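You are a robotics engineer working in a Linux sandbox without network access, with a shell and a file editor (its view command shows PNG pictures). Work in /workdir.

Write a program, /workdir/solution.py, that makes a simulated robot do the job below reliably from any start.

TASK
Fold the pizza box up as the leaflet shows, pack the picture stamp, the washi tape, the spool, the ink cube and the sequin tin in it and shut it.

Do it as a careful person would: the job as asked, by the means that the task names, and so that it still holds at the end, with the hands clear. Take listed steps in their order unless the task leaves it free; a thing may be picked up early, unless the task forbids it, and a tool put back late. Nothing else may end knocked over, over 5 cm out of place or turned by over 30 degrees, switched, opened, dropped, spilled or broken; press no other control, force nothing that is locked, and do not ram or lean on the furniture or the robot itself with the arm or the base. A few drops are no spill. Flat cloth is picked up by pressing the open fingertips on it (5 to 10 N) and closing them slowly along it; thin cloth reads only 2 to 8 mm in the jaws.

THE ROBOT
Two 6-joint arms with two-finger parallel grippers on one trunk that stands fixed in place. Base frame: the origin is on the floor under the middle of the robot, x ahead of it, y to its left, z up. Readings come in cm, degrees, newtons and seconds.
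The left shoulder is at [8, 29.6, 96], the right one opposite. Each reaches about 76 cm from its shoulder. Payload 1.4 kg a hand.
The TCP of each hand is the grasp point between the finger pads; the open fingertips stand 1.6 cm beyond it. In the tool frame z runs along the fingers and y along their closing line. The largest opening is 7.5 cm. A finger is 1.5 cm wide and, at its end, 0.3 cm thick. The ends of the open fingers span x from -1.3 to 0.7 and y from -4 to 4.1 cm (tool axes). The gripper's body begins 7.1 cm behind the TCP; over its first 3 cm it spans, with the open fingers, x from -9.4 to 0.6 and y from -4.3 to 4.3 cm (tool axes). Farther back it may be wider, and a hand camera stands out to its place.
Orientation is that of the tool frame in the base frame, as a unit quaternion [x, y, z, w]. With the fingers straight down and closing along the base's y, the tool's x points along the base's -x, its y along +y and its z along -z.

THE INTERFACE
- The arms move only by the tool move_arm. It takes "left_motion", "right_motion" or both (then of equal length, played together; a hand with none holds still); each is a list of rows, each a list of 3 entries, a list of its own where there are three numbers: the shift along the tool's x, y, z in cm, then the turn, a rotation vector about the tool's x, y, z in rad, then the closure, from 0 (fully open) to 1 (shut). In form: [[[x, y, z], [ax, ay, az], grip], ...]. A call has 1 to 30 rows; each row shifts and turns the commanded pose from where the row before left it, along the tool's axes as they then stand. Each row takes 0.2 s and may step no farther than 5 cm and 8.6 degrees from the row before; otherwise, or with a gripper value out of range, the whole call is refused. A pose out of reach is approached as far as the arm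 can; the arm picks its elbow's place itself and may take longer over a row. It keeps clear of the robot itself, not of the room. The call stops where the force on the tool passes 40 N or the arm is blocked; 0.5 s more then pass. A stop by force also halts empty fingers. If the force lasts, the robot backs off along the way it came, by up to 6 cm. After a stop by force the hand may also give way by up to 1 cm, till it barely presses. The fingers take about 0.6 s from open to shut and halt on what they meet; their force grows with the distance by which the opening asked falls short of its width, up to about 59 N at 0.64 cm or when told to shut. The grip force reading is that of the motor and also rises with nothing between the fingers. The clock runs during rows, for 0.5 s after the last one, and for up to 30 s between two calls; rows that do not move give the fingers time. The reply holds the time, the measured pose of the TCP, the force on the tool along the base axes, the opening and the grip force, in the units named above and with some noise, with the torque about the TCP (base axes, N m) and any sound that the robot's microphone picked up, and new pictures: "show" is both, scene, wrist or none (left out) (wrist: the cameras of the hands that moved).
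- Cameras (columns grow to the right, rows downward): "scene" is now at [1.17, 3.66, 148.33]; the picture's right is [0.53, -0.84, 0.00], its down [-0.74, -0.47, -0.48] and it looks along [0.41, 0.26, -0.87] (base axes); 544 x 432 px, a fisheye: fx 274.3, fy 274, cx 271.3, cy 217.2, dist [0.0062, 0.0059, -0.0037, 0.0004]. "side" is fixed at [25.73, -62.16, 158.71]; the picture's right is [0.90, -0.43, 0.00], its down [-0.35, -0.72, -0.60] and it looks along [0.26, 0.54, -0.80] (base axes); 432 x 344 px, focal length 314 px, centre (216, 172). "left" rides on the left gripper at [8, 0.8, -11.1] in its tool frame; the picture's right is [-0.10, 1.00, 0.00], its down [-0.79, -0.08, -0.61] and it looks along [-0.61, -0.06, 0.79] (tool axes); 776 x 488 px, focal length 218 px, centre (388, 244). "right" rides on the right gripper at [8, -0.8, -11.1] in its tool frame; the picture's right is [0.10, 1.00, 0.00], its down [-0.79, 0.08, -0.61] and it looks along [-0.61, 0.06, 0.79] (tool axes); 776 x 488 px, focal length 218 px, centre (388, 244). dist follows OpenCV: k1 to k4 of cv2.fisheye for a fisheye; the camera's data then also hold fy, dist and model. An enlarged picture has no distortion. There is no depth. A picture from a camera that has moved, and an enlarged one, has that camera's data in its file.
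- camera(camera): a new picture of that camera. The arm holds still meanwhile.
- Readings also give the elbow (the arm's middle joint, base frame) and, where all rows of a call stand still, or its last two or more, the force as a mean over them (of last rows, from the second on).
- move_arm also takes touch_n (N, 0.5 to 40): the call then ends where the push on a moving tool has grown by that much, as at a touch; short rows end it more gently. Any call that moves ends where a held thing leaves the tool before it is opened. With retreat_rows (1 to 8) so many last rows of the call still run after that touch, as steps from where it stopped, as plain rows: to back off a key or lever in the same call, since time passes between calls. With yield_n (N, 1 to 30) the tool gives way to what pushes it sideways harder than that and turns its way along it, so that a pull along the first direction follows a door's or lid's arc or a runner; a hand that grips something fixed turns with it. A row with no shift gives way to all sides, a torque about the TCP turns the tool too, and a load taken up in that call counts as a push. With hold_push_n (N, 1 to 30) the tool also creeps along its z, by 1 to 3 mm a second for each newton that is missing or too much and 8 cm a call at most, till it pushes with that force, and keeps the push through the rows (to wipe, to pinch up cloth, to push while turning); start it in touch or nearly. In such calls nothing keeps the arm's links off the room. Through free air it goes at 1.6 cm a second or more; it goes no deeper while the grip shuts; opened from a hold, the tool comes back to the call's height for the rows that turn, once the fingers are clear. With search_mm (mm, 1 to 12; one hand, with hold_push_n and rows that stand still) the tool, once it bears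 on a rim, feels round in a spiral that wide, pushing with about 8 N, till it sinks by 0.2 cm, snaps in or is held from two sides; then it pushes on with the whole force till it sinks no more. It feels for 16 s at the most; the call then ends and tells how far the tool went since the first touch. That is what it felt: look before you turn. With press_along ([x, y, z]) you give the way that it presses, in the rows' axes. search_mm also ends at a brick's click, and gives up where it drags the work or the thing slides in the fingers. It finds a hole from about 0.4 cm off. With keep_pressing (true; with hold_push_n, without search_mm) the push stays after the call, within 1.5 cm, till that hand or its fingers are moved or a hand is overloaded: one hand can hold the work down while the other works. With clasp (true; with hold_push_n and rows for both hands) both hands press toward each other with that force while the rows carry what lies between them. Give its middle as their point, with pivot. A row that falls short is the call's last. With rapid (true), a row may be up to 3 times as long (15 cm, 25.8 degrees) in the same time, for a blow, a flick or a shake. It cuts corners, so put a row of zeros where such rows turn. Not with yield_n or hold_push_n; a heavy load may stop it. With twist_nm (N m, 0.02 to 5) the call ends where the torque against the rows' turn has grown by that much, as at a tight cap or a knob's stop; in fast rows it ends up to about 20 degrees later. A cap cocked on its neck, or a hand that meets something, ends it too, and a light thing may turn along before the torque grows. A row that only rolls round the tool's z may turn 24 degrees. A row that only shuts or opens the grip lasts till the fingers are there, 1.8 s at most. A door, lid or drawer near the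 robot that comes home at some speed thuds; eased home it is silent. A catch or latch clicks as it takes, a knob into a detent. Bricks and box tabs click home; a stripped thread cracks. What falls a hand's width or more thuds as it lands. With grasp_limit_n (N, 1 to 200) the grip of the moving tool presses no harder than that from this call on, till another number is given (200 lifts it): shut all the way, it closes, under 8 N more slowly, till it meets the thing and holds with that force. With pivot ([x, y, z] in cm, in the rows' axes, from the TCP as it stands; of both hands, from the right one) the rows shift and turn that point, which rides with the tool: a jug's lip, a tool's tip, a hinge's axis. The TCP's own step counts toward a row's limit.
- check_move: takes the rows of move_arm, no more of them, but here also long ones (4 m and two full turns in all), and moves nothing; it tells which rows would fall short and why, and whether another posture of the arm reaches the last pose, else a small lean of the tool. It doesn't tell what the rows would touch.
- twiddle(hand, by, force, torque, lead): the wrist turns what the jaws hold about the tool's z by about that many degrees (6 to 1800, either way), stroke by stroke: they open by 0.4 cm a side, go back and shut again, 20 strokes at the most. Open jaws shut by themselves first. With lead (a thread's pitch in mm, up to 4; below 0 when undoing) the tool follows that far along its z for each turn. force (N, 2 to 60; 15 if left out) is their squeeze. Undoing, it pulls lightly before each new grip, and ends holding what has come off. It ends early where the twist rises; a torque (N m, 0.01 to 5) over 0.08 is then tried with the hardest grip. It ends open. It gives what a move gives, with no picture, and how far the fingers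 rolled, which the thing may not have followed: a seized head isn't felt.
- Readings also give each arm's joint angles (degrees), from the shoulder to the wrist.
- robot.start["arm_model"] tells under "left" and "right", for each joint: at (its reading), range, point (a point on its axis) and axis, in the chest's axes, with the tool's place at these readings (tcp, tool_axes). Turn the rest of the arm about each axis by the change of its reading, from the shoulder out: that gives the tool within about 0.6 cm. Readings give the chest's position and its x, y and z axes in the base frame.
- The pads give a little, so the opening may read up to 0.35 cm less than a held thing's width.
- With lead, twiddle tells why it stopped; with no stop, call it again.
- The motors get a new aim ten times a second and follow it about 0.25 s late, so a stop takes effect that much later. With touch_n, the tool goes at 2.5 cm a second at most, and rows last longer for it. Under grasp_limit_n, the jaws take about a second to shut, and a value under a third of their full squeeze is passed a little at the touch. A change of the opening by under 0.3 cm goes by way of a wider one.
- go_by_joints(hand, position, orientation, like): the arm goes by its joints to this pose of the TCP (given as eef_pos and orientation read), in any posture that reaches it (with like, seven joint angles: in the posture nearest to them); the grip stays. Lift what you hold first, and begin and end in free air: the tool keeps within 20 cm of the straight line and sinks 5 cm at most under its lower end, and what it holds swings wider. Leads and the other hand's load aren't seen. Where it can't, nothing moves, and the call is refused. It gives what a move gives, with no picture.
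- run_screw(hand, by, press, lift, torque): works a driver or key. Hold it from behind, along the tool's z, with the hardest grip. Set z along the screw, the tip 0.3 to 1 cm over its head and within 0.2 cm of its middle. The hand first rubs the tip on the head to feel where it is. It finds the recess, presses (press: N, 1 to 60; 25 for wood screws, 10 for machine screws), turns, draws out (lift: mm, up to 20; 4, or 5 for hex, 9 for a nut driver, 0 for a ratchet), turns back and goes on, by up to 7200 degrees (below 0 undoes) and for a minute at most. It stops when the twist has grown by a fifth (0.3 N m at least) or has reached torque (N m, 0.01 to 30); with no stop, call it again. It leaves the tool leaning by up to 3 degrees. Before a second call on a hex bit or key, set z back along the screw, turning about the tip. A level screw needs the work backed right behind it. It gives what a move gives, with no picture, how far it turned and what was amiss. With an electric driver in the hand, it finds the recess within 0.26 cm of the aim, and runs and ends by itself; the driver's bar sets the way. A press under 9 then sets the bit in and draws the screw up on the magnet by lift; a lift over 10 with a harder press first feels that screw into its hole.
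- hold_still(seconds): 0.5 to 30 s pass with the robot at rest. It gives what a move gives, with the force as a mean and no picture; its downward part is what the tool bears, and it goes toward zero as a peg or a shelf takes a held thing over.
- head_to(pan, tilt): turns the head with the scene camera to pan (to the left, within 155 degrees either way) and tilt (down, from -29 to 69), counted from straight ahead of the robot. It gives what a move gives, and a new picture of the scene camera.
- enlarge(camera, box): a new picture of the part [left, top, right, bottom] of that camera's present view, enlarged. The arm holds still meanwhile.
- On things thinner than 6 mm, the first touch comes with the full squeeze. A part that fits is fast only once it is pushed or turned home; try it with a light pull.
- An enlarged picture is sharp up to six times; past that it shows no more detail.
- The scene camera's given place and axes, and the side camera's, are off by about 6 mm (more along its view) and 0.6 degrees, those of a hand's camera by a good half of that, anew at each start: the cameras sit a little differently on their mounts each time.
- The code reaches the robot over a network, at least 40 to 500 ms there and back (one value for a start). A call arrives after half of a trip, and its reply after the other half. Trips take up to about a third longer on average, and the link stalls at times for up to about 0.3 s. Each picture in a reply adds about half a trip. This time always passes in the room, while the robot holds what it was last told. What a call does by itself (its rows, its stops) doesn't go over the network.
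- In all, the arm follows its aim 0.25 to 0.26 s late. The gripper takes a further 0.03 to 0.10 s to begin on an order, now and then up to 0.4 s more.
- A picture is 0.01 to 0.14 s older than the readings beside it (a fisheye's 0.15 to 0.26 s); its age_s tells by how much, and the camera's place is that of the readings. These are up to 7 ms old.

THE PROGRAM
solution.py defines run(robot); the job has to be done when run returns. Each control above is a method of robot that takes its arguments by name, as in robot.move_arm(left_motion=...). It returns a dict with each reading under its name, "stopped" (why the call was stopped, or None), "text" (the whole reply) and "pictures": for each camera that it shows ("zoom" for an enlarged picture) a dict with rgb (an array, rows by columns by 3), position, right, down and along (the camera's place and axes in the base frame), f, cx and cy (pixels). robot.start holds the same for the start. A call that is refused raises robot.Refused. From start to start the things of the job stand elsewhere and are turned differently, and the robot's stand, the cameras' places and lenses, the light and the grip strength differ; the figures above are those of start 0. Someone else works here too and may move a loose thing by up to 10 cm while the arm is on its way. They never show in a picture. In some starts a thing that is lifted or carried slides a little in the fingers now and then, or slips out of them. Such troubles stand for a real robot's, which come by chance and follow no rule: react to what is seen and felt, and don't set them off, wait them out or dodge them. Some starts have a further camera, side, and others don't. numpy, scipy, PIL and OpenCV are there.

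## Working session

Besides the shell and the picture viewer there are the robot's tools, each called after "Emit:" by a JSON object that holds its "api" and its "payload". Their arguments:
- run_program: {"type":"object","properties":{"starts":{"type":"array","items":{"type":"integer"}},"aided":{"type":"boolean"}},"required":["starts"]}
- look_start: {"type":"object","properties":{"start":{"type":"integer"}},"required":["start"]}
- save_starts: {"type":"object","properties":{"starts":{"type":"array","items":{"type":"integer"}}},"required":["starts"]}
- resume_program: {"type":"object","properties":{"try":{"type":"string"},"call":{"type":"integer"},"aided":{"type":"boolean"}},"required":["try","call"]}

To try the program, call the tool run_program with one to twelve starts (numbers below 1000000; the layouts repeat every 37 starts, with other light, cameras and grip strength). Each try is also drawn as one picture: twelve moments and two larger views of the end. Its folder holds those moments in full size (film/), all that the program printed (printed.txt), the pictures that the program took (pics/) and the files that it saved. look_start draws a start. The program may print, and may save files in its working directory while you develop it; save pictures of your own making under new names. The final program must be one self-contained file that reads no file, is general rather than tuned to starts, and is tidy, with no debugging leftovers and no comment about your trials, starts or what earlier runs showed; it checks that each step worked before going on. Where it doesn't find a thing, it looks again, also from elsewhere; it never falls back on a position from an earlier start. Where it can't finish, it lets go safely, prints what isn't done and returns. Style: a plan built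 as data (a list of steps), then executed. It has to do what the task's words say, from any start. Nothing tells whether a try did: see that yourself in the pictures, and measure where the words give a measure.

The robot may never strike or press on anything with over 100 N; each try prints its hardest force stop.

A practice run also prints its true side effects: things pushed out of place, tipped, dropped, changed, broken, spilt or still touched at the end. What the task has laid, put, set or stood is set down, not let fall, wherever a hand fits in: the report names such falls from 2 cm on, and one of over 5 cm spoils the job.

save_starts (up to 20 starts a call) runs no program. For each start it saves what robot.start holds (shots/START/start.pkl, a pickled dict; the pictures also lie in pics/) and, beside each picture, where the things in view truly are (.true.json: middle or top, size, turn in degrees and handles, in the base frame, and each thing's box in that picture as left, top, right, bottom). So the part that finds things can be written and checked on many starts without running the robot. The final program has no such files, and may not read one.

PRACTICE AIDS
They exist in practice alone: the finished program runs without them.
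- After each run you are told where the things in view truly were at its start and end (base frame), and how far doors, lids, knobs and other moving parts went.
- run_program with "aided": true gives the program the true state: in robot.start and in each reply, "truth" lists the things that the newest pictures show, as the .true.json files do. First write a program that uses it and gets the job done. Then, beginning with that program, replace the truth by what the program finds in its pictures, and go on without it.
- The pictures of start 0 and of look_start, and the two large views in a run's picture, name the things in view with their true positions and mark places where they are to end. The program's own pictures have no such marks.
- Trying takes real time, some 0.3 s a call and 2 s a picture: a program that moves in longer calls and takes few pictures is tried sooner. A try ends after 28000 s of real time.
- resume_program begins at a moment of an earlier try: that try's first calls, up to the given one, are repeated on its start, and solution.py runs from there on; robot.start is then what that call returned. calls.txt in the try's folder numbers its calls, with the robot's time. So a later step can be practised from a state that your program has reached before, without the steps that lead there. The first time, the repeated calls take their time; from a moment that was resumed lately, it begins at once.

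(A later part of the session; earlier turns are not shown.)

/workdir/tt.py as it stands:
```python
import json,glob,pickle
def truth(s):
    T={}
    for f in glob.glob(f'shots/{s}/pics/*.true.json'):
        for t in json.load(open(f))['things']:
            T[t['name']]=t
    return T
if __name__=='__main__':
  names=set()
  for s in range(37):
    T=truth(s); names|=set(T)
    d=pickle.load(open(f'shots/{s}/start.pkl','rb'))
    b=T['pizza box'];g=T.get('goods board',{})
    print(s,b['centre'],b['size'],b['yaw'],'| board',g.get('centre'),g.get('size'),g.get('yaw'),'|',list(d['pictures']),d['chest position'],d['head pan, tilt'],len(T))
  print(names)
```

View /workdir/pics/sides0.png

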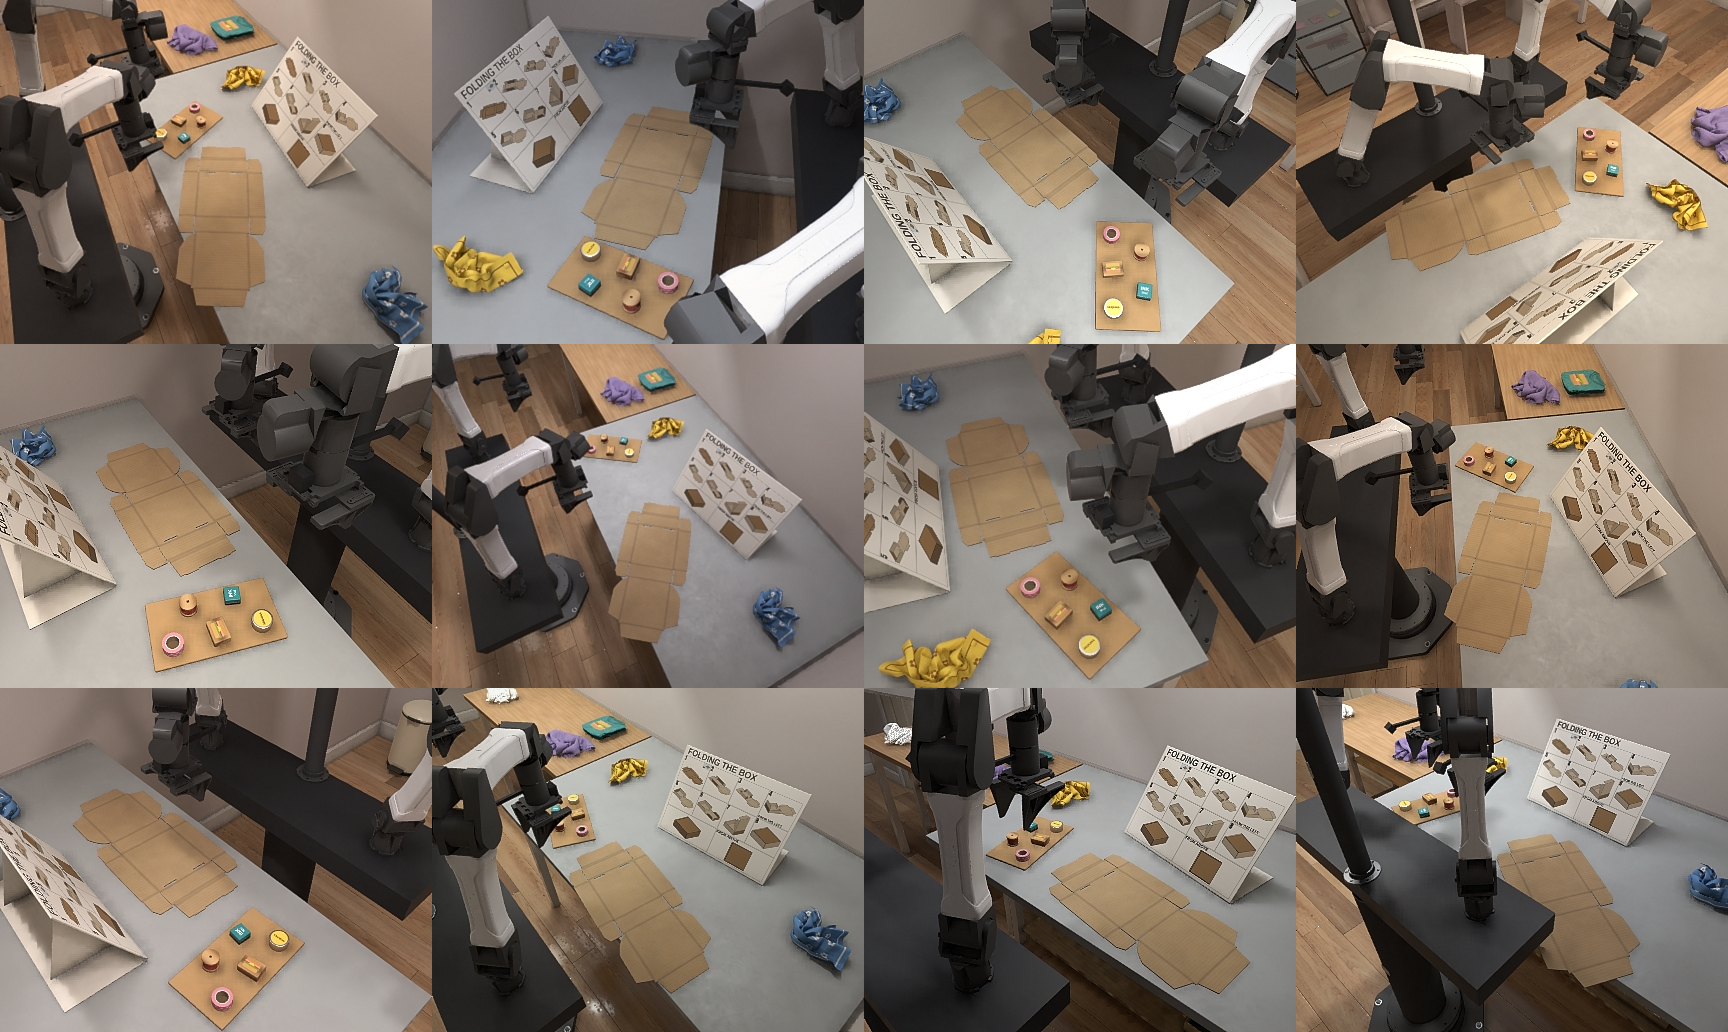

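```bash
cd /workdir; cat > solution.py <<'E'
import numpy as np
from PIL import Image
def run(robot):
    r=robot.head_to(pan=-20,tilt=38)
    print(r['text'])
    Image.fromarray(r['pictures']['scene']['rgb']).save('scene.png')
    print(dir(robot))
    for i,b in enumerate([[180,140,380,300]]):
        r=robot.enlarge(camera='scene',box=b)
        print(r['text'],{k:(v if k!='rgb' else v.shape) for k,v in r['pictures']['zoom'].items()})
    r=robot.enlarge(camera='side',box=[225,50,385,200])
    r=robot.enlarge(camera='side',box=[130,145,290,305])
E
python3 -c "
from tt import *
for s in (1,9):
  for k,v in truth(s).items(): print(v)
"
```

```text
{'name': 'pizza box', 'centre': [51.2, -23.7, 74.1], 'size': [16.3, 17.3, 0.3], 'yaw': -6.0, 'tilt': 0, 'foot_top_z': [74.0, 74.3], 'box': [0, 265, 92, 319]}
{'name': 'picture stamp', 'centre': [51.0, 17.4, 75.9], 'size': [5.0, 3.6, 2.2], 'yaw': 80.0, 'tilt': 0, 'foot_top_z': [74.8, 77.0], 'box': [181, 271, 221, 290]}
{'name': 'pizza box inside', 'top': [51.2, -23.5, 74.3], 'size': [13.6, 13.6], 'yaw': -6.0}
{'name': 'washi tape', 'centre': [42.1, 19.7, 75.7], 'size': [4.2, 4.2, 1.8], 'yaw': 74.0, 'tilt': 0, 'foot_top_z': [74.8, 76.6], 'box': [164, 231, 201, 256]}
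{'name': 'spool', 'centre': [48.5, 25.6, 76.3], 'size': [3.8, 3.8, 3.0], 'yaw': 74.0, 'tilt': 0, 'foot_top_z': [74.8, 77.8], 'box': [220, 256, 250, 282]}
{'name': 'ink cube', 'centre': [57.8, 23.2, 75.8], 'size': [3.4, 3.4, 2.0], 'yaw': 65.0, 'tilt': 0, 'foot_top_z': [74.8, 76.8], 'box': [238, 289, 260, 307]}
{'name': 'sequin tin', 'centre': [59.8, 15.0, 75.9], 'size': [4.4, 4.4, 2.2], 'yaw': 74.0, 'tilt': 0, 'foot_top_z': [74.8, 77.0], 'box': [203, 298, 230, 318]}
{'name': 'pizza box left back ear', 'centre': [41.6, -11.5, 74.1], 'handles': [[42.9, -9.4, 74.1]], 'moves': 'turns', 'axis': [1.0, -0.1, 0.0], 'pivot': [41.3, -14.4, 74.1], 'now': 0.0, 'shut_open': [90.0, 0.0], 'box': [0, 244, 47, 265]}
{'name': 'pizza box left lid wing', 'centre': [43.7, -0.6, 74.1], 'handles': [[42.4, 0.7, 74.1]], 'moves': 'turns', 'axis': [0.1, 1.0, 0.0], 'pivot': [45.7, -1.1, 74.1], 'now': 0.0, 'shut_open': [90.0, 0.0], 'box': [46, 246, 136, 267]}
{'name': 'pizza box left side', 'centre': [40.5, -22.7, 74.1], 'moves': 'turns', 'axis': [0.1, 1.0, 0.0], 'pivot': [43.1, -22.9, 74.1], 'now': -0.0, 'shut_open': [90.0, 0.0], 'box': [0, 258, 14, 267]}
{'name': 'pizza box back wall', 'centre': [52.3, -12.5, 74.1], 'moves': 'turns', 'axis': [1.0, -0.1, 0.0], 'pivot': [52.1, -15.1, 74.1], 'now': -0.0, 'shut_open': [90.0, 0.0], 'box': [16, 264, 116, 316]}
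{'name': 'pizza box lid', 'centre': [53.3, -1.9, 74.1], 'moves': 'turns', 'axis': [1.0, -0.1, 0.0], 'pivot': [52.6, -10.0, 74.1], 'now': 0.0, 'shut_open': [90.0, 0.0], 'box': [48, 263, 187, 314]}
{'name': 'pizza box left front ear', 'centre': [39.5, -33.8, 74.1], 'handles': [[40.2, -36.2, 74.1]], 'moves': 'turns', 'axis': [-1.0, 0.1, 0.0], 'pivot': [39.7, -30.9, 74.1], 'now': -0.0, 'shut_open': [90.0, 0.0]}
{'name': 'pizza box lid flap', 'centre': [54.3, 8.3, 74.1], 'handles': [[54.5, 9.7, 74.1]], 'moves': 'turns', 'axis': [1.0, -0.1, 0.0], 'pivot': [54.1, 6.2, 74.1], 'now': 0.0, 'shut_open': [90.0, 0.0], 'box': [141, 265, 202, 309]}
{'name': 'pizza box right lid wing', 'centre': [63.0, -2.5, 74.1], 'handles': [[64.6, -1.5, 74.1]], 'moves': 'turns', 'axis': [-0.1, -1.0, 0.0], 'pivot': [61.0, -2.6, 74.1], 'now': 0.0, 'shut_open': [90.0, 0.0], 'box': [118, 311, 188, 323]}
{'name': 'pizza box right back ear', 'centre': [62.9, -13.6, 74.1], 'handles': [[62.7, -11.4, 74.1]], 'moves': 'turns', 'axis': [1.0, -0.1, 0.0], 'pivot': [62.7, -16.5, 74.1], 'now': 0.0, 'shut_open': [90.0, 0.0], 'box': [92, 315, 130, 327]}
{'name': 'pizza box', 'centre': [45.2, -19.1, 74.1], 'size': [16.3, 17.3, 0.3], 'yaw': 172.0, 'tilt': 0, 'foot_top_z': [74.0, 74.3], 'box': [40, 246, 169, 294]}
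{'name': 'picture stamp', 'centre': [51.9, 18.2, 75.9], 'size': [5.0, 3.6, 2.2], 'yaw': 163.0, 'tilt': 0, 'foot_top_z': [74.8, 77.0], 'box': [260, 273, 279, 289]}
{'name': 'pizza box inside', 'top': [45.2, -19.2, 74.3], 'size': [13.6, 13.6], 'yaw': 172.0}
{'name': 'washi tape', 'centre': [48.5, 9.7, 75.7], 'size': [4.2, 4.2, 1.8], 'yaw': 157.0, 'tilt': 0, 'foot_top_z': [74.8, 76.6], 'box': [218, 267, 242, 285]}
{'name': 'spool', 'centre': [43.5, 16.8, 76.3], 'size': [3.8, 3.8, 3.0], 'yaw': 157.0, 'tilt': 0, 'foot_top_z': [74.8, 77.8], 'box': [234, 249, 259, 271]}
{'name': 'ink cube', 'centre': [47.1, 25.7, 75.8], 'size': [3.4, 3.4, 2.0], 'yaw': 148.0, 'tilt': 0, 'foot_top_z': [74.8, 76.8], 'box': [284, 256, 296, 269]}
{'name': 'sequin tin', 'centre': [55.6, 26.7, 75.9], 'size': [4.4, 4.4, 2.2], 'yaw': 157.0, 'tilt': 0, 'foot_top_z': [74.8, 77.0]}
{'name': 'pizza box right front ear', 'centre': [36.2, -6.4, 74.1], 'handles': [[37.0, -4.2, 74.1]], 'moves': 'turns', 'axis': [0.99, -0.14, 0.0], 'pivot': [35.7, -9.3, 74.1], 'now': -0.0, 'shut_open': [90.0, 0.0], 'box': [104, 229, 150, 247]}
{'name': 'pizza box right side', 'centre': [34.6, -17.5, 74.1], 'moves': 'turns', 'axis': [0.14, 0.99, 0.0], 'pivot': [37.1, -17.9, 74.1], 'now': -0.0, 'shut_open': [90.0, 0.0], 'box': [16, 227, 122, 248]}
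{'name': 'pizza box front wall', 'centre': [46.8, -7.9, 74.1], 'moves': 'turns', 'axis': [0.99, -0.14, 0.0], 'pivot': [46.4, -10.5, 74.1], 'now': -0.0, 'shut_open': [90.0, 0.0], 'box': [124, 247, 191, 295]}
{'name': 'pizza box wall top', 'centre': [47.2, -5.1, 74.1], 'moves': 'turns', 'axis': [0.99, -0.14, 0.0], 'pivot': [47.2, -5.4, 74.1], 'now': -0.0, 'shut_open': [90.0, 0.0], 'box': [150, 248, 192, 294]}
{'name': 'pizza box inner wall', 'centre': [47.6, -2.3, 74.1], 'handles': [[47.9, -0.6, 74.1]], 'moves': 'turns', 'axis': [0.99, -0.14, 0.0], 'pivot': [47.3, -4.8, 74.1], 'now': -0.0, 'shut_open': [90.0, 0.0], 'box': [153, 248, 211, 294]}
{'name': 'pizza box right back ear', 'centre': [33.0, -28.6, 74.1], 'handles': [[33.1, -30.8, 74.1]], 'moves': 'turns', 'axis': [-0.99, 0.14, 0.0], 'pivot': [33.3, -25.7, 74.1], 'now': 0.0, 'shut_open': [90.0, 0.0], 'box': [0, 228, 40, 246]}
{'name': 'pizza box back wall', 'centre': [43.6, -30.2, 74.1], 'moves': 'turns', 'axis': [-0.99, 0.14, 0.0], 'pivot': [43.9, -27.6, 74.1], 'now': -0.0, 'shut_open': [90.0, 0.0], 'box': [15, 246, 101, 294]}
{'name': 'pizza box left front ear', 'centre': [57.4, -9.5, 74.1], 'handles': [[56.7, -7.1, 74.1]], 'moves': 'turns', 'axis': [0.99, -0.14, 0.0], 'pivot': [57.0, -12.4, 74.1], 'now': -0.0, 'shut_open': [90.0, 0.0], 'box': [170, 294, 200, 305]}
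{'name': 'pizza box left side', 'centre': [55.8, -20.6, 74.1], 'moves': 'turns', 'axis': [-0.14, -0.99, 0.0], 'pivot': [53.3, -20.2, 74.1], 'now': -0.0, 'shut_open': [90.0, 0.0], 'box': [104, 294, 181, 306]}
```

Emit:
{"api": "run_program", "payload": {"starts": [9], "aided": true}}

```text
start 9: the program ran to its end; ended at 3 s after 4 calls; force stops 0; side effects: none; picture: runs/003_start9/film.png
truly, at the start (base frame, cm): pizza box middle [45.2, -19.1, 74.1], turned 172.0 degrees; picture stamp middle [51.9, 18.2, 75.9], turned 163.0 degrees; pizza box inside top [45.2, -19.2, 74.3], turned 172.0 degrees; washi tape middle [48.5, 9.7, 75.7], turned 157.0 degrees; spool middle [43.5, 16.8, 76.3], turned 157.0 degrees; ink cube middle [47.1, 25.7, 75.8], turned 148.0 degrees; sequin tin middle [55.6, 26.7, 75.9], turned 157.0 degrees; pizza box right front ear middle [36.2, -6.4, 74.1], turned to -0.0 degrees (shut 90.0, open 0.0); pizza box right side middle [34.6, -17.5, 74.1], turned to -0.0 degrees (shut 90.0, open 0.0); pizza box front wall middle [46.8, -7.9, 74.1], turned to -0.0 degrees (shut 90.0, open 0.0); pizza box wall top middle [47.2, -5.1, 74.1], turned to -0.0 degrees (shut 90.0, open 0.0); pizza box inner wall middle [47.6, -2.3, 74.1], turned to -0.0 degrees (shut 90.0, open 0.0); pizza box right back ear middle [33.0, -28.6, 74.1], turned to 0.0 degrees (shut 90.0, open 0.0); pizza box back wall middle [43.6, -30.2, 74.1], turned to -0.0 degrees (shut 90.0, open 0.0); pizza box left front ear middle [57.4, -9.5, 74.1], turned to -0.0 degrees (shut 90.0, open 0.0); pizza box left side middle [55.8, -20.6, 74.1], turned to -0.0 degrees (shut 90.0, open 0.0)
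truly, at the end (base frame, cm): pizza box middle [45.2, -19.1, 74.1], turned 172.0 degrees; picture stamp middle [51.9, 18.2, 75.9], turned 163.0 degrees; pizza box inside top [45.2, -19.2, 74.3], turned 172.0 degrees; washi tape middle [48.5, 9.7, 75.7], turned 157.0 degrees; spool middle [43.5, 16.8, 76.3], turned 157.0 degrees; ink cube middle [47.1, 25.7, 75.8], turned 148.0 degrees; sequin tin middle [55.6, 26.7, 75.9], turned 157.0 degrees; pizza box right front ear middle [36.2, -6.4, 74.1], turned to -0.0 degrees (shut 90.0, open 0.0); pizza box right side middle [34.6, -17.5, 74.1], turned to -0.0 degrees (shut 90.0, open 0.0); pizza box front wall middle [46.8, -7.9, 74.1], turned to -0.0 degrees (shut 90.0, open 0.0); pizza box wall top middle [47.2, -5.1, 74.1], turned to -0.0 degrees (shut 90.0, open 0.0); pizza box inner wall middle [47.6, -2.3, 74.1], turned to -0.0 degrees (shut 90.0, open 0.0); pizza box right back ear middle [33.0, -28.6, 74.1], turned to 0.0 degrees (shut 90.0, open 0.0); pizza box back wall middle [43.6, -30.2, 74.1], turned to -0.0 degrees (shut 90.0, open 0.0); pizza box left front ear middle [57.4, -9.5, 74.1], turned to -0.0 degrees (shut 90.0, open 0.0); pizza box left side middle [55.8, -20.6, 74.1], turned to -0.0 degrees (shut 90.0, open 0.0)
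truly, parts that move: pizza box right front ear turns from 90 (shut) to 0 (open) degrees: -0 at the start, -0 to -0 on the way, -0 at the end; pizza box right side turns from 90 (shut) to 0 (open) degrees: -0 at the start, -0 to -0 on the way, -0 at the end; pizza box front wall turns from 90 (shut) to 0 (open) degrees: -0 at the start, -0 to -0 on the way, -0 at the end; pizza box wall top turns from 90 (shut) to 0 (open) degrees: -0 at the start, -0 to -0 on the way, -0 at the end; pizza box inner wall turns from 90 (shut) to 0 (open) degrees: -0 at the start, -0 to -0 on the way, -0 at the end; pizza box right back ear turns from 90 (shut) to 0 (open) degrees: 0 at the start, 0 to 0 on the way, 0 at the end; pizza box back wall turns from 90 (shut) to 0 (open) degrees: -0 at the start, -0 to -0 on the way, -0 at the end; pizza box left front ear turns from 90 (shut) to 0 (open) degrees: -0 at the start, -0 to -0 on the way, -0 at the end
clock: 1.2
left_eef_pos: [22.92, 49.32, 100.12]
left_orientation: [-0.002, 1.0, 0.005, -0.002]
left_contact_force: [-0.2, -0.6, 0.2]
left_moment: [-0.01, 0.02, -0.03]
left_width: 7.51
left_grasp_force: 0.0
left_joint angles: [-41.9, 3.3, 0.0, 96.4, 80.1, 90.6, -41.7]
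left_elbow: [8.82, 32.48, 122.3]
right_eef_pos: [26.81, -5.65, 99.3]
right_orientation: [-0.002, 1.0, 0.002, 0.003]
right_contact_force: [-0.8, 0.6, -0.1]
right_moment: [-0.01, 0.01, -0.01]
right_width: 7.51
right_grasp_force: 0.0
right_joint angles: [44.1, 17.2, 0.0, 81.8, 80.8, 90.1, 43.9]
right_elbow: [13.09, -23.36, 121.22]
chest position: [-0.01, -0.01, 96.0]
chest axes: [[1.0, 0.0, 0.0], [0.0, 1.0, 0.0], [0.0, 0.0, 1.0]]
head pan, tilt: [-20.0, 38.0]
['Refused', '__class__', '__delattr__', '__dict__', '__dir__', '__doc__', '__eq__', '__firstlineno__', '__format__', '__ge__', '__getattr__', '__getattribute__', '__getstate__', '__gt__', '__hash__', '__init__', '__init_subclass__', '__le__', '__lt__', '__module__', '__ne__', '__new__', '__reduce__', '__reduce_ex__', '__repr__', '__setattr__', '__sizeof__', '__static_attributes__', '__str__', '__subclasshook__', '__weakref__', '_answer', '_n', 'start']
2.52 times; it has an f, cx and cy of its own {'position': array([  3.94,  -3.12, 151.57]), 'right': array([-0.3426, -0.9395,  0.    ]), 'down': array([-0.5788,  0.211 , -0.7877]), 'along': array([ 0.74  , -0.2698, -0.6161]), 'f': 690.2, 'cx': 245.9, 'cy': 263.7, 'age_s': 0.172, 'rgb': (544, 544, 3)}
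```

```bash
cd /workdir; ls -R runs/003_start9; cat runs/003_start9/calls.txt
```

```text
runs/003_start9:
calls.txt
film
film.png
pics
printed.txt
scene.png
solution.py

runs/003_start9/film:
00_0s.png
01_0s.png
02_0s.png
03_1s.png
04_1s.png
05_1s.png
06_1s.png
07_1s.png
08_1s.png
09_3s.png
10_3s.png
11_3s.png

runs/003_start9/pics:
000_left.json
000_left.png
000_right.json
000_right.png
000_scene.json
000_scene.png
000_side.json
000_side.png
001_scene.json
001_scene.png
002_zoom.json
002_zoom.png
003_zoom.json
003_zoom.png
004_zoom.json
004_zoom.png
1 1.2 s head_to
2 1.6 s enlarge
3 2.0 s enlarge
4 2.3 s enlarge
```

View /workdir/runs/003_start9/film.png

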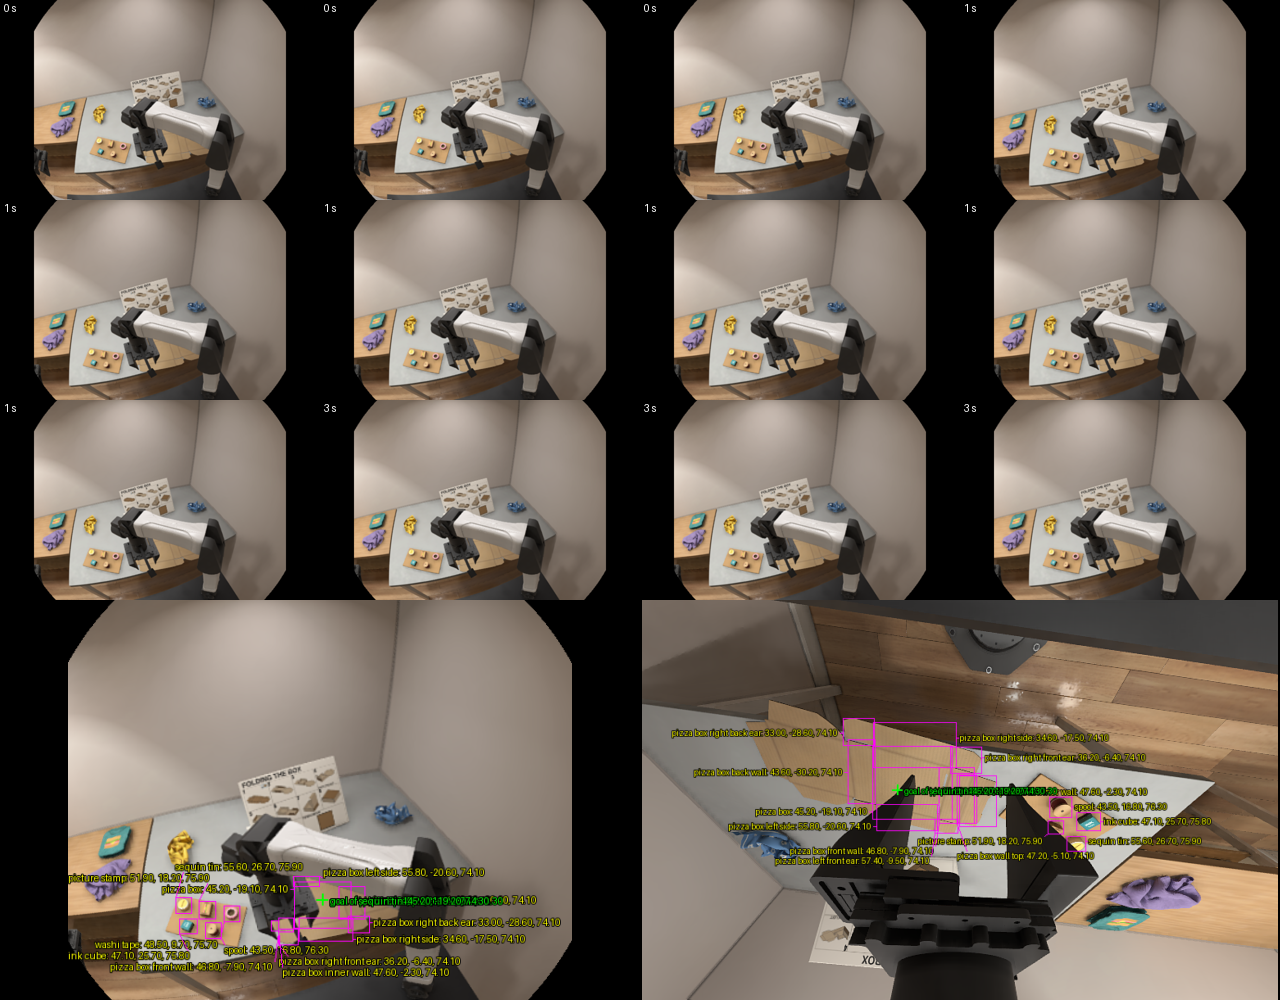

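View /workdir/runs/003_start9/pics/003_zoom.png

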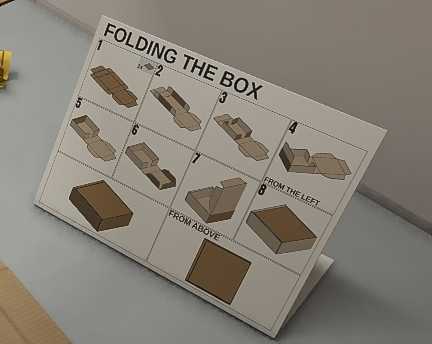

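View /workdir/runs/003_start9/pics/004_zoom.png

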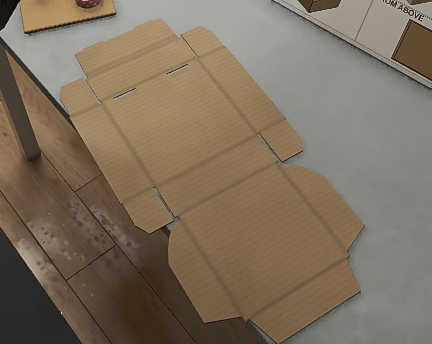

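```bash
cd /workdir; cat > solution.py <<'E'
import numpy as np
from PIL import Image
def run(robot):
    r=robot.go_by_joints(hand='right',position=[25,-50,102],orientation=[0,1,0,0])
    r=robot.head_to(pan=-12,tilt=38)
    for y in (170,215):
      for x in (220,255,290):
        r=robot.enlarge(camera='scene',box=[x,y,x+50,y+50])
    r=robot.head_to(pan=-30,tilt=55)
    r=robot.enlarge(camera='scene',box=[160,110,390,340])
    for b in ([170,150,280,260],[230,170,340,280],[280,190,390,300]):
        r=robot.enlarge(camera='scene',box=b)
    print(r['truth'])
E
```

```text
(no output)
```

Emit:
{"api": "run_program", "payload": {"starts": [9], "aided": true}}

```text
start 9: the program ran to its end; ended at 8 s after 13 calls; force stops 0; side effects: none; picture: runs/004_start9/film.png
truly, at the start (base frame, cm): pizza box middle [45.2, -19.1, 74.1], turned 172.0 degrees; picture stamp middle [51.9, 18.2, 75.9], turned 163.0 degrees; pizza box inside top [45.2, -19.2, 74.3], turned 172.0 degrees; washi tape middle [48.5, 9.7, 75.7], turned 157.0 degrees; spool middle [43.5, 16.8, 76.3], turned 157.0 degrees; ink cube middle [47.1, 25.7, 75.8], turned 148.0 degrees; sequin tin middle [55.6, 26.7, 75.9], turned 157.0 degrees; pizza box right front ear middle [36.2, -6.4, 74.1], turned to -0.0 degrees (shut 90.0, open 0.0); pizza box right side middle [34.6, -17.5, 74.1], turned to -0.0 degrees (shut 90.0, open 0.0); pizza box front wall middle [46.8, -7.9, 74.1], turned to -0.0 degrees (shut 90.0, open 0.0); pizza box wall top middle [47.2, -5.1, 74.1], turned to -0.0 degrees (shut 90.0, open 0.0); pizza box inner wall middle [47.6, -2.3, 74.1], turned to -0.0 degrees (shut 90.0, open 0.0); pizza box right back ear middle [33.0, -28.6, 74.1],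 turned to 0.0 degrees (shut 90.0, open 0.0); pizza box back wall middle [43.6, -30.2, 74.1], turned to -0.0 degrees (shut 90.0, open 0.0); pizza box left front ear middle [57.4, -9.5, 74.1], turned to -0.0 degrees (shut 90.0, open 0.0); pizza box left side middle [55.8, -20.6, 74.1], turned to -0.0 degrees (shut 90.0, open 0.0)
truly, at the end (base frame, cm): pizza box middle [45.2, -19.1, 74.1], turned 172.0 degrees; picture stamp middle [51.9, 18.2, 75.9], turned 163.0 degrees; pizza box inside top [45.2, -19.2, 74.3], turned 172.0 degrees; washi tape middle [48.5, 9.7, 75.7], turned 157.0 degrees; spool middle [43.5, 16.8, 76.3], turned 157.0 degrees; ink cube middle [47.1, 25.7, 75.8], turned 148.0 degrees; sequin tin middle [55.6, 26.7, 75.9], turned 157.0 degrees; pizza box right lid wing middle [32.4, -39.7, 74.1], turned to 0.0 degrees (shut 90.0, open 0.0); pizza box lid flap middle [40.6, -50.9, 74.1], turned to 0.0 degrees (shut 90.0, open 0.0); pizza box lid middle [42.0, -40.8, 74.1], turned to 0.0 degrees (shut 90.0, open 0.0); pizza box right back ear middle [33.0, -28.6, 74.1], turned to 0.0 degrees (shut 90.0, open 0.0); pizza box back wall middle [43.6, -30.2, 74.1], turned to -0.0 degrees (shut 90.0, open 0.0); pizza box left lid wing middle [51.6, -42.5, 74.1], turned to 0.0 degrees (shut 90.0, open 0.0); pizza box right side middle [34.6, -17.5, 74.1], turned to -0.0 degrees (shut 90.0, open 0.0); pizza box left back ear middle [54.2, -31.6, 74.1], turned to 0.0 degrees (shut 90.0, open 0.0)
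truly, parts that move: pizza box right front ear turns from 90 (shut) to 0 (open) degrees: -0 at the start, -0 to -0 on the way, -0 at the end; pizza box right side turns from 90 (shut) to 0 (open) degrees: -0 at the start, -0 to -0 on the way, -0 at the end; pizza box front wall turns from 90 (shut) to 0 (open) degrees: -0 at the start, -0 to -0 on the way, -0 at the end; pizza box wall top turns from 90 (shut) to 0 (open) degrees: -0 at the start, -0 to -0 on the way, -0 at the end; pizza box inner wall turns from 90 (shut) to 0 (open) degrees: -0 at the start, -0 to -0 on the way, -0 at the end; pizza box right back ear turns from 90 (shut) to 0 (open) degrees: 0 at the start, 0 to 0 on the way, 0 at the end; pizza box back wall turns from 90 (shut) to 0 (open) degrees: -0 at the start, -0 to -0 on the way, -0 at the end; pizza box left front ear turns from 90 (shut) to 0 (open) degrees: -0 at the start, -0 to -0 on the way, -0 at the end
[{'name': 'pizza box', 'centre': [45.2, -19.1, 74.1], 'size': [16.3, 17.3, 0.3], 'yaw': 172.0, 'tilt': 0, 'foot_top_z': [74.0, 74.3]}, {'name': 'picture stamp', 'centre': [51.9, 18.2, 75.9], 'size': [5.0, 3.6, 2.2], 'yaw': 163.0, 'tilt': 0, 'foot_top_z': [74.8, 77.0]}, {'name': 'pizza box inside', 'top': [45.2, -19.2, 74.3], 'size': [13.6, 13.6], 'yaw': 172.0}, {'name': 'washi tape', 'centre': [48.5, 9.7, 75.7], 'size': [4.2, 4.2, 1.8], 'yaw': 157.0, 'tilt': 0, 'foot_top_z': [74.8, 76.6]}, {'name': 'spool', 'centre': [43.5, 16.8, 76.3], 'size': [3.8, 3.8, 3.0], 'yaw': 157.0, 'tilt': 0, 'foot_top_z': [74.8, 77.8]}, {'name': 'ink cube', 'centre': [47.1, 25.7, 75.8], 'size': [3.4, 3.4, 2.0], 'yaw': 148.0, 'tilt': 0, 'foot_top_z': [74.8, 76.8]}, {'name': 'sequin tin', 'centre': [55.6, 26.7, 75.9], 'size': [4.4, 4.4, 2.2], 'yaw': 157.0,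 'tilt': 0, 'foot_top_z': [74.8, 77.0]}, {'name': 'pizza box right lid wing', 'centre': [32.4, -39.7, 74.1], 'handles': [[30.7, -40.6, 74.1]], 'moves': 'turns', 'axis': [0.14, 0.99, 0.0], 'pivot': [34.4, -39.7, 74.1], 'now': 0.0, 'shut_open': [90.0, 0.0]}, {'name': 'pizza box lid flap', 'centre': [40.6, -50.9, 74.1], 'handles': [[40.4, -52.3, 74.1]], 'moves': 'turns', 'axis': [-0.99, 0.14, 0.0], 'pivot': [40.9, -48.8, 74.1], 'now': 0.0, 'shut_open': [90.0, 0.0]}, {'name': 'pizza box lid', 'centre': [42.0, -40.8, 74.1], 'moves': 'turns', 'axis': [-0.99, 0.14, 0.0], 'pivot': [43.2, -32.7, 74.1], 'now': 0.0, 'shut_open': [90.0, 0.0]}, {'name': 'pizza box right back ear', 'centre': [33.0, -28.6, 74.1], 'handles': [[33.1, -30.8, 74.1]], 'moves': 'turns', 'axis': [-0.99, 0.14, 0.0], 'pivot': [33.3, -25.7, 74.1], 'now': 0.0, 'shut_open': [90.0, 0.0]}, {'name': 'pizza box back wall', 'centre': [43.6, -30.2, 74.1], 'moves': 'turns', 'axis': [-0.99, 0.14, 0.0], 'pivot': [43.9, -27.6, 74.1], 'now': -0.0, 'shut_open': [90.0, 0.0]}, {'name': 'pizza box left lid wing', 'centre': [51.6, -42.5, 74.1], 'handles': [[52.9, -43.9, 74.1]], 'moves': 'turns', 'axis': [-0.14, -0.99, 0.0], 'pivot': [49.7, -41.9, 74.1], 'now': 0.0, 'shut_open': [90.0, 0.0]}, {'name': 'pizza box right side', 'centre': [34.6, -17.5, 74.1], 'moves': 'turns', 'axis': [0.14, 0.99, 0.0], 'pivot': [37.1, -17.9, 74.1], 'now': -0.0, 'shut_open': [90.0, 0.0]}, {'name': 'pizza box left back ear', 'centre': [54.2, -31.6, 74.1], 'handles': [[52.8, -33.7, 74.1]], 'moves': 'turns', 'axis': [-0.99, 0.14, 0.0], 'pivot': [54.7, -28.8, 74.1], 'now': 0.0, 'shut_open': [90.0, 0.0]}]
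```

```bash
cd /workdir; cat > mont.py <<'E'
import sys
from PIL import Image, ImageDraw
def mont(files,out,cols=3,w=None):
    ims=[Image.open(f).convert('RGB') for f in files]
    if w: ims=[i.resize((w,int(i.height*w/i.width)),Image.LANCZOS) for i in ims]
    W=max(i.width for i in ims);H=max(i.height for i in ims)
    cols=min(cols,len(ims))
    M=Image.new('RGB',(W*cols,H*((len(ims)+cols-1)//cols)))
    for k,i in enumerate(ims):
        ImageDraw.Draw(i).text((3,3),files[k].split('/')[-1],fill=(255,255,0))
        M.paste(i,(W*(k%cols),H*(k//cols)))
    M.save(out)
if __name__=='__main__':
    mont(sys.argv[3:],'pics/m.png',int(sys.argv[1]),int(sys.argv[2]))
E
ls runs/004_start9/pics/*png; python3 mont.py 3 0 runs/004_start9/pics/00[2-8]_zoom.png
```

```text
runs/004_start9/pics/000_left.png
runs/004_start9/pics/000_right.png
runs/004_start9/pics/000_scene.png
runs/004_start9/pics/000_side.png
runs/004_start9/pics/002_scene.png
runs/004_start9/pics/003_zoom.png
runs/004_start9/pics/004_zoom.png
runs/004_start9/pics/005_zoom.png
runs/004_start9/pics/006_zoom.png
runs/004_start9/pics/007_zoom.png
runs/004_start9/pics/008_zoom.png
runs/004_start9/pics/009_scene.png
runs/004_start9/pics/010_zoom.png
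runs/004_start9/pics/011_zoom.png
runs/004_start9/pics/012_zoom.png
runs/004_start9/pics/013_zoom.png
```

View /workdir/pics/m.png

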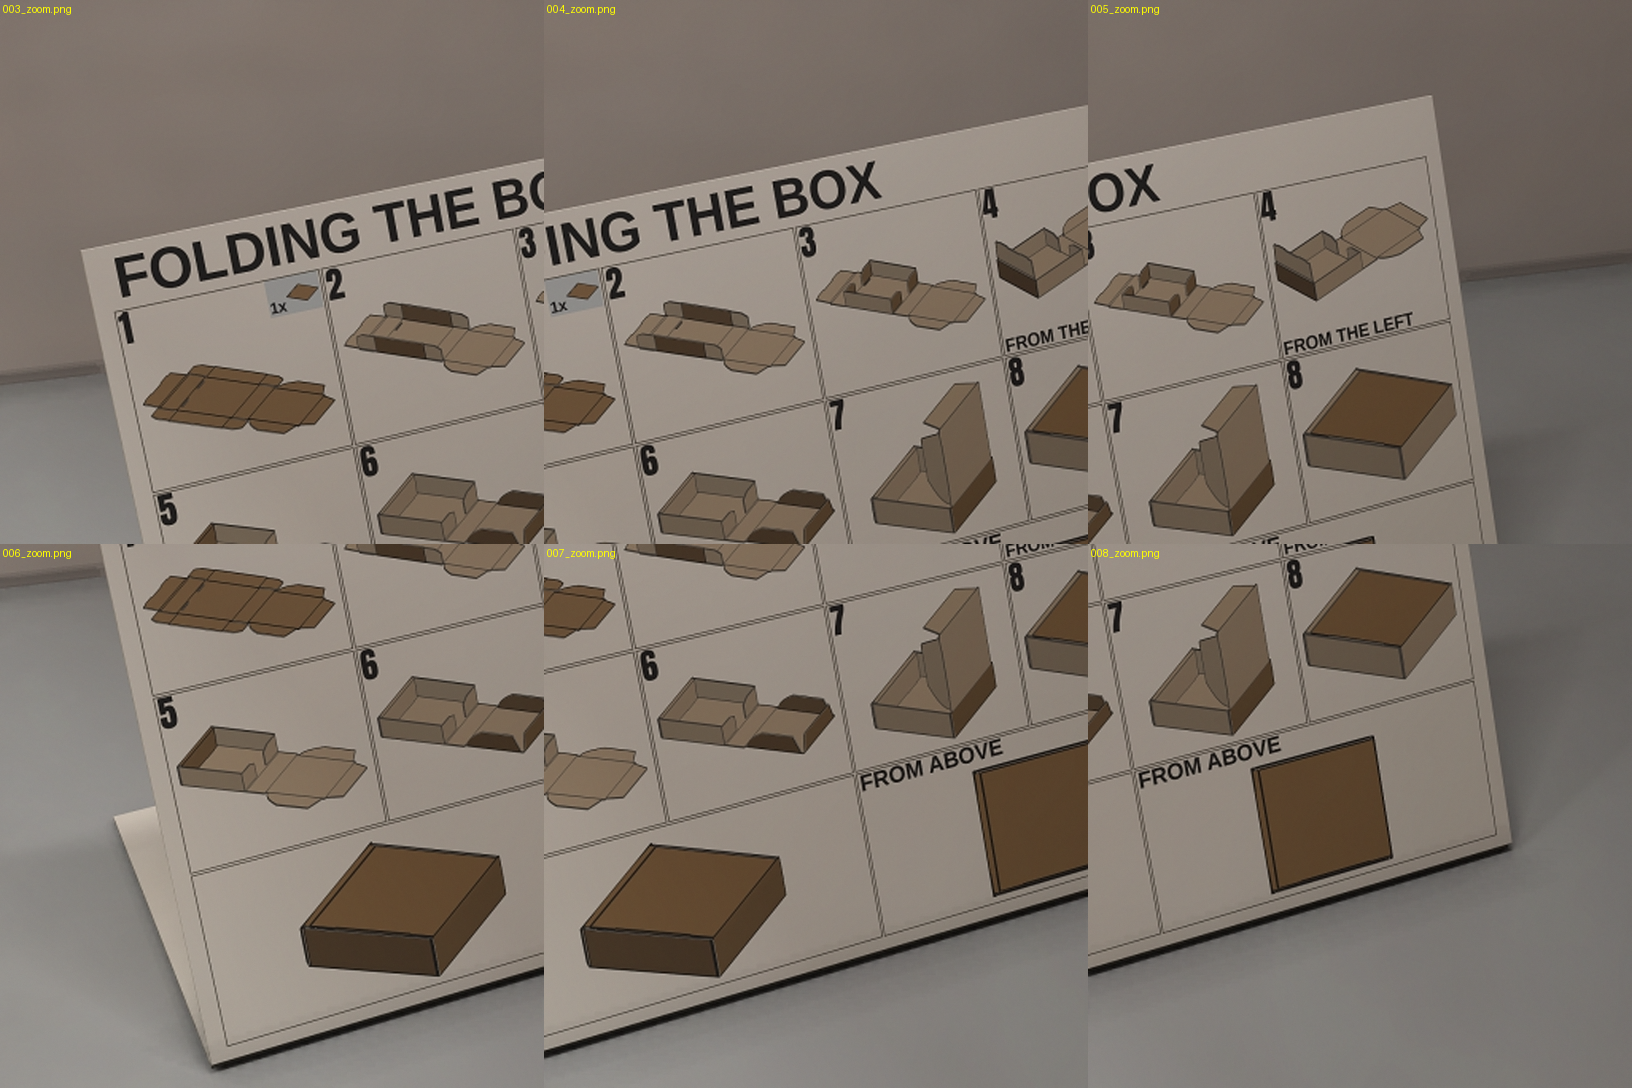

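```bash
cd /workdir; python3 mont.py 3 0 runs/004_start9/pics/009*.png runs/004_start9/pics/01*_zoom.png; python3 - <<'E'
from tt import *
import numpy as np, collections
# box-frame geometry averaged over starts
acc=collections.defaultdict(list)
for s in range(37):
    T=truth(s); b=T['pizza box']; c=np.array(b['centre'][:2])
    # refine yaw using far parts on centre line
    a=np.radians(b['yaw']); 
    pts=[np.array(T[k]['centre'][:2])-c for k in ('pizza box lid','pizza box lid flap','pizza box inner wall','pizza box back wall','pizza box front wall','pizza box wall top') if k in T]
    ey=np.array([-np.sin(a),np.cos(a)])
    v=sum(p*(p@ey) for p in pts); ey=v/np.linalg.norm(v); ex=np.array([ey[1],-ey[0]])
    R=np.array([ex,ey])
    for k,t in T.items():
        if 'pivot' in t:
            acc[k,'c'].append(R@(np.array(t['centre'][:2])-c));acc[k,'p'].append(R@(np.array(t['pivot'][:2])-c));acc[k,'a'].append(R@np.array(t['axis'][:2]))
            if 'handles' in t: acc[k,'h'].append(R@(np.array(t['handles'][0][:2])-c))
for k in sorted(acc): print(k,np.mean(acc[k],0).round(2),np.std(acc[k],0).round(2),len(acc[k]))
E
```

```text
('pizza box back wall', 'a') [1. 0.] [0. 0.] 32
('pizza box back wall', 'c') [ 0.   11.24] [0.05 0.04] 32
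('pizza box back wall', 'p') [-0.    8.67] [0.05 0.04] 32
('pizza box front wall', 'a') [-1. -0.] [0. 0.] 34
('pizza box front wall', 'c') [  0.   -11.23] [0.03 0.04] 34
('pizza box front wall', 'p') [ 0.   -8.65] [0.04 0.04] 34
('pizza box inner wall', 'a') [-1. -0.] [0. 0.] 31
('pizza box inner wall', 'c') [ 1.000e-02 -1.696e+01] [0.03 0.04] 31
('pizza box inner wall', 'h') [-1.000e-02 -1.866e+01] [0.03 0.04] 31
('pizza box inner wall', 'p') [-1.000e-02 -1.444e+01] [0.04 0.03] 31
('pizza box left back ear', 'a') [ 1. -0.] [0. 0.] 4
('pizza box left back ear', 'c') [-10.7   11.19] [0.03 0.04] 4
('pizza box left back ear', 'h') [-9.65 13.39] [0.03 0.05] 4
('pizza box left back ear', 'p') [-10.76   8.32] [0.01 0.03] 4
('pizza box left front ear', 'a') [-1. -0.] [0. 0.] 23
('pizza box left front ear', 'c') [-10.7  -11.24] [0.03 0.05] 23
('pizza box left front ear', 'h') [ -9.69 -13.52] [0.04 0.05] 23
('pizza box left front ear', 'p') [-10.78  -8.31] [0.03 0.04] 23
('pizza box left lid wing', 'a') [0. 1.] [0. 0.] 4
('pizza box left lid wing', 'c') [-9.69 22.27] [0.03 0.04] 4
('pizza box left lid wing', 'h') [-11.17  23.44] [0.06 0.05] 4
('pizza box left lid wing', 'p') [-7.67 21.95] [0.01 0.03] 4
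('pizza box left side', 'a') [-0.  1.] [0. 0.] 18
('pizza box left side', 'c') [-1.072e+01 -1.000e-02] [0.04 0.04] 18
('pizza box left side', 'p') [-8.16  0.  ] [0.04 0.04] 18
('pizza box lid', 'a') [ 1. -0.] [0. 0.] 9
('pizza box lid', 'c') [1.000e-02 2.192e+01] [0.03 0.04] 9
('pizza box lid', 'p') [ 0.02 13.78] [0.04 0.03] 9
('pizza box lid flap', 'a') [ 1. -0.] [0. 0.] 4
('pizza box lid flap', 'c') [-0.   32.15] [0.02 0.01] 4
('pizza box lid flap', 'h') [-1.000e-02  3.355e+01] [0.04 0.05] 4
('pizza box lid flap', 'p') [2.000e-02 3.007e+01] [0.02 0.04] 4
('pizza box right back ear', 'a') [1. 0.] [0. 0.] 34
('pizza box right back ear', 'c') [10.69 11.18] [0.05 0.05] 34
('pizza box right back ear', 'h') [10.28 13.37] [0.06 0.05] 34
('pizza box right back ear', 'p') [10.78  8.32] [0.04 0.04] 34
('pizza box right front ear', 'a') [-1. -0.] [0. 0.] 33
('pizza box right front ear', 'c') [ 10.7  -11.24] [0.03 0.04] 33
('pizza box right front ear', 'h') [ 10.27 -13.52] [0.03 0.04] 33
('pizza box right front ear', 'p') [10.77 -8.31] [0.04 0.05] 33
('pizza box right lid wing', 'a') [-0. -1.] [0. 0.] 15
('pizza box right lid wing', 'c') [ 9.69 22.26] [0.06 0.04] 15
('pizza box right lid wing', 'h') [11.2  23.44] [0.06 0.04] 15
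('pizza box right lid wing', 'p') [ 7.71 21.93] [0.05 0.04] 15
('pizza box right side', 'a') [ 0. -1.] [0. 0.] 33
('pizza box right side', 'c') [10.71  0.  ] [0.04 0.05] 33
('pizza box right side', 'p') [8.15 0.  ] [0.04 0.04] 33
('pizza box wall top', 'a') [-1. -0.] [0. 0.] 33
('pizza box wall top', 'c') [ -0.   -14.11] [0.03 0.04] 33
('pizza box wall top', 'p') [ -0.   -13.76] [0.04 0.04] 33
```

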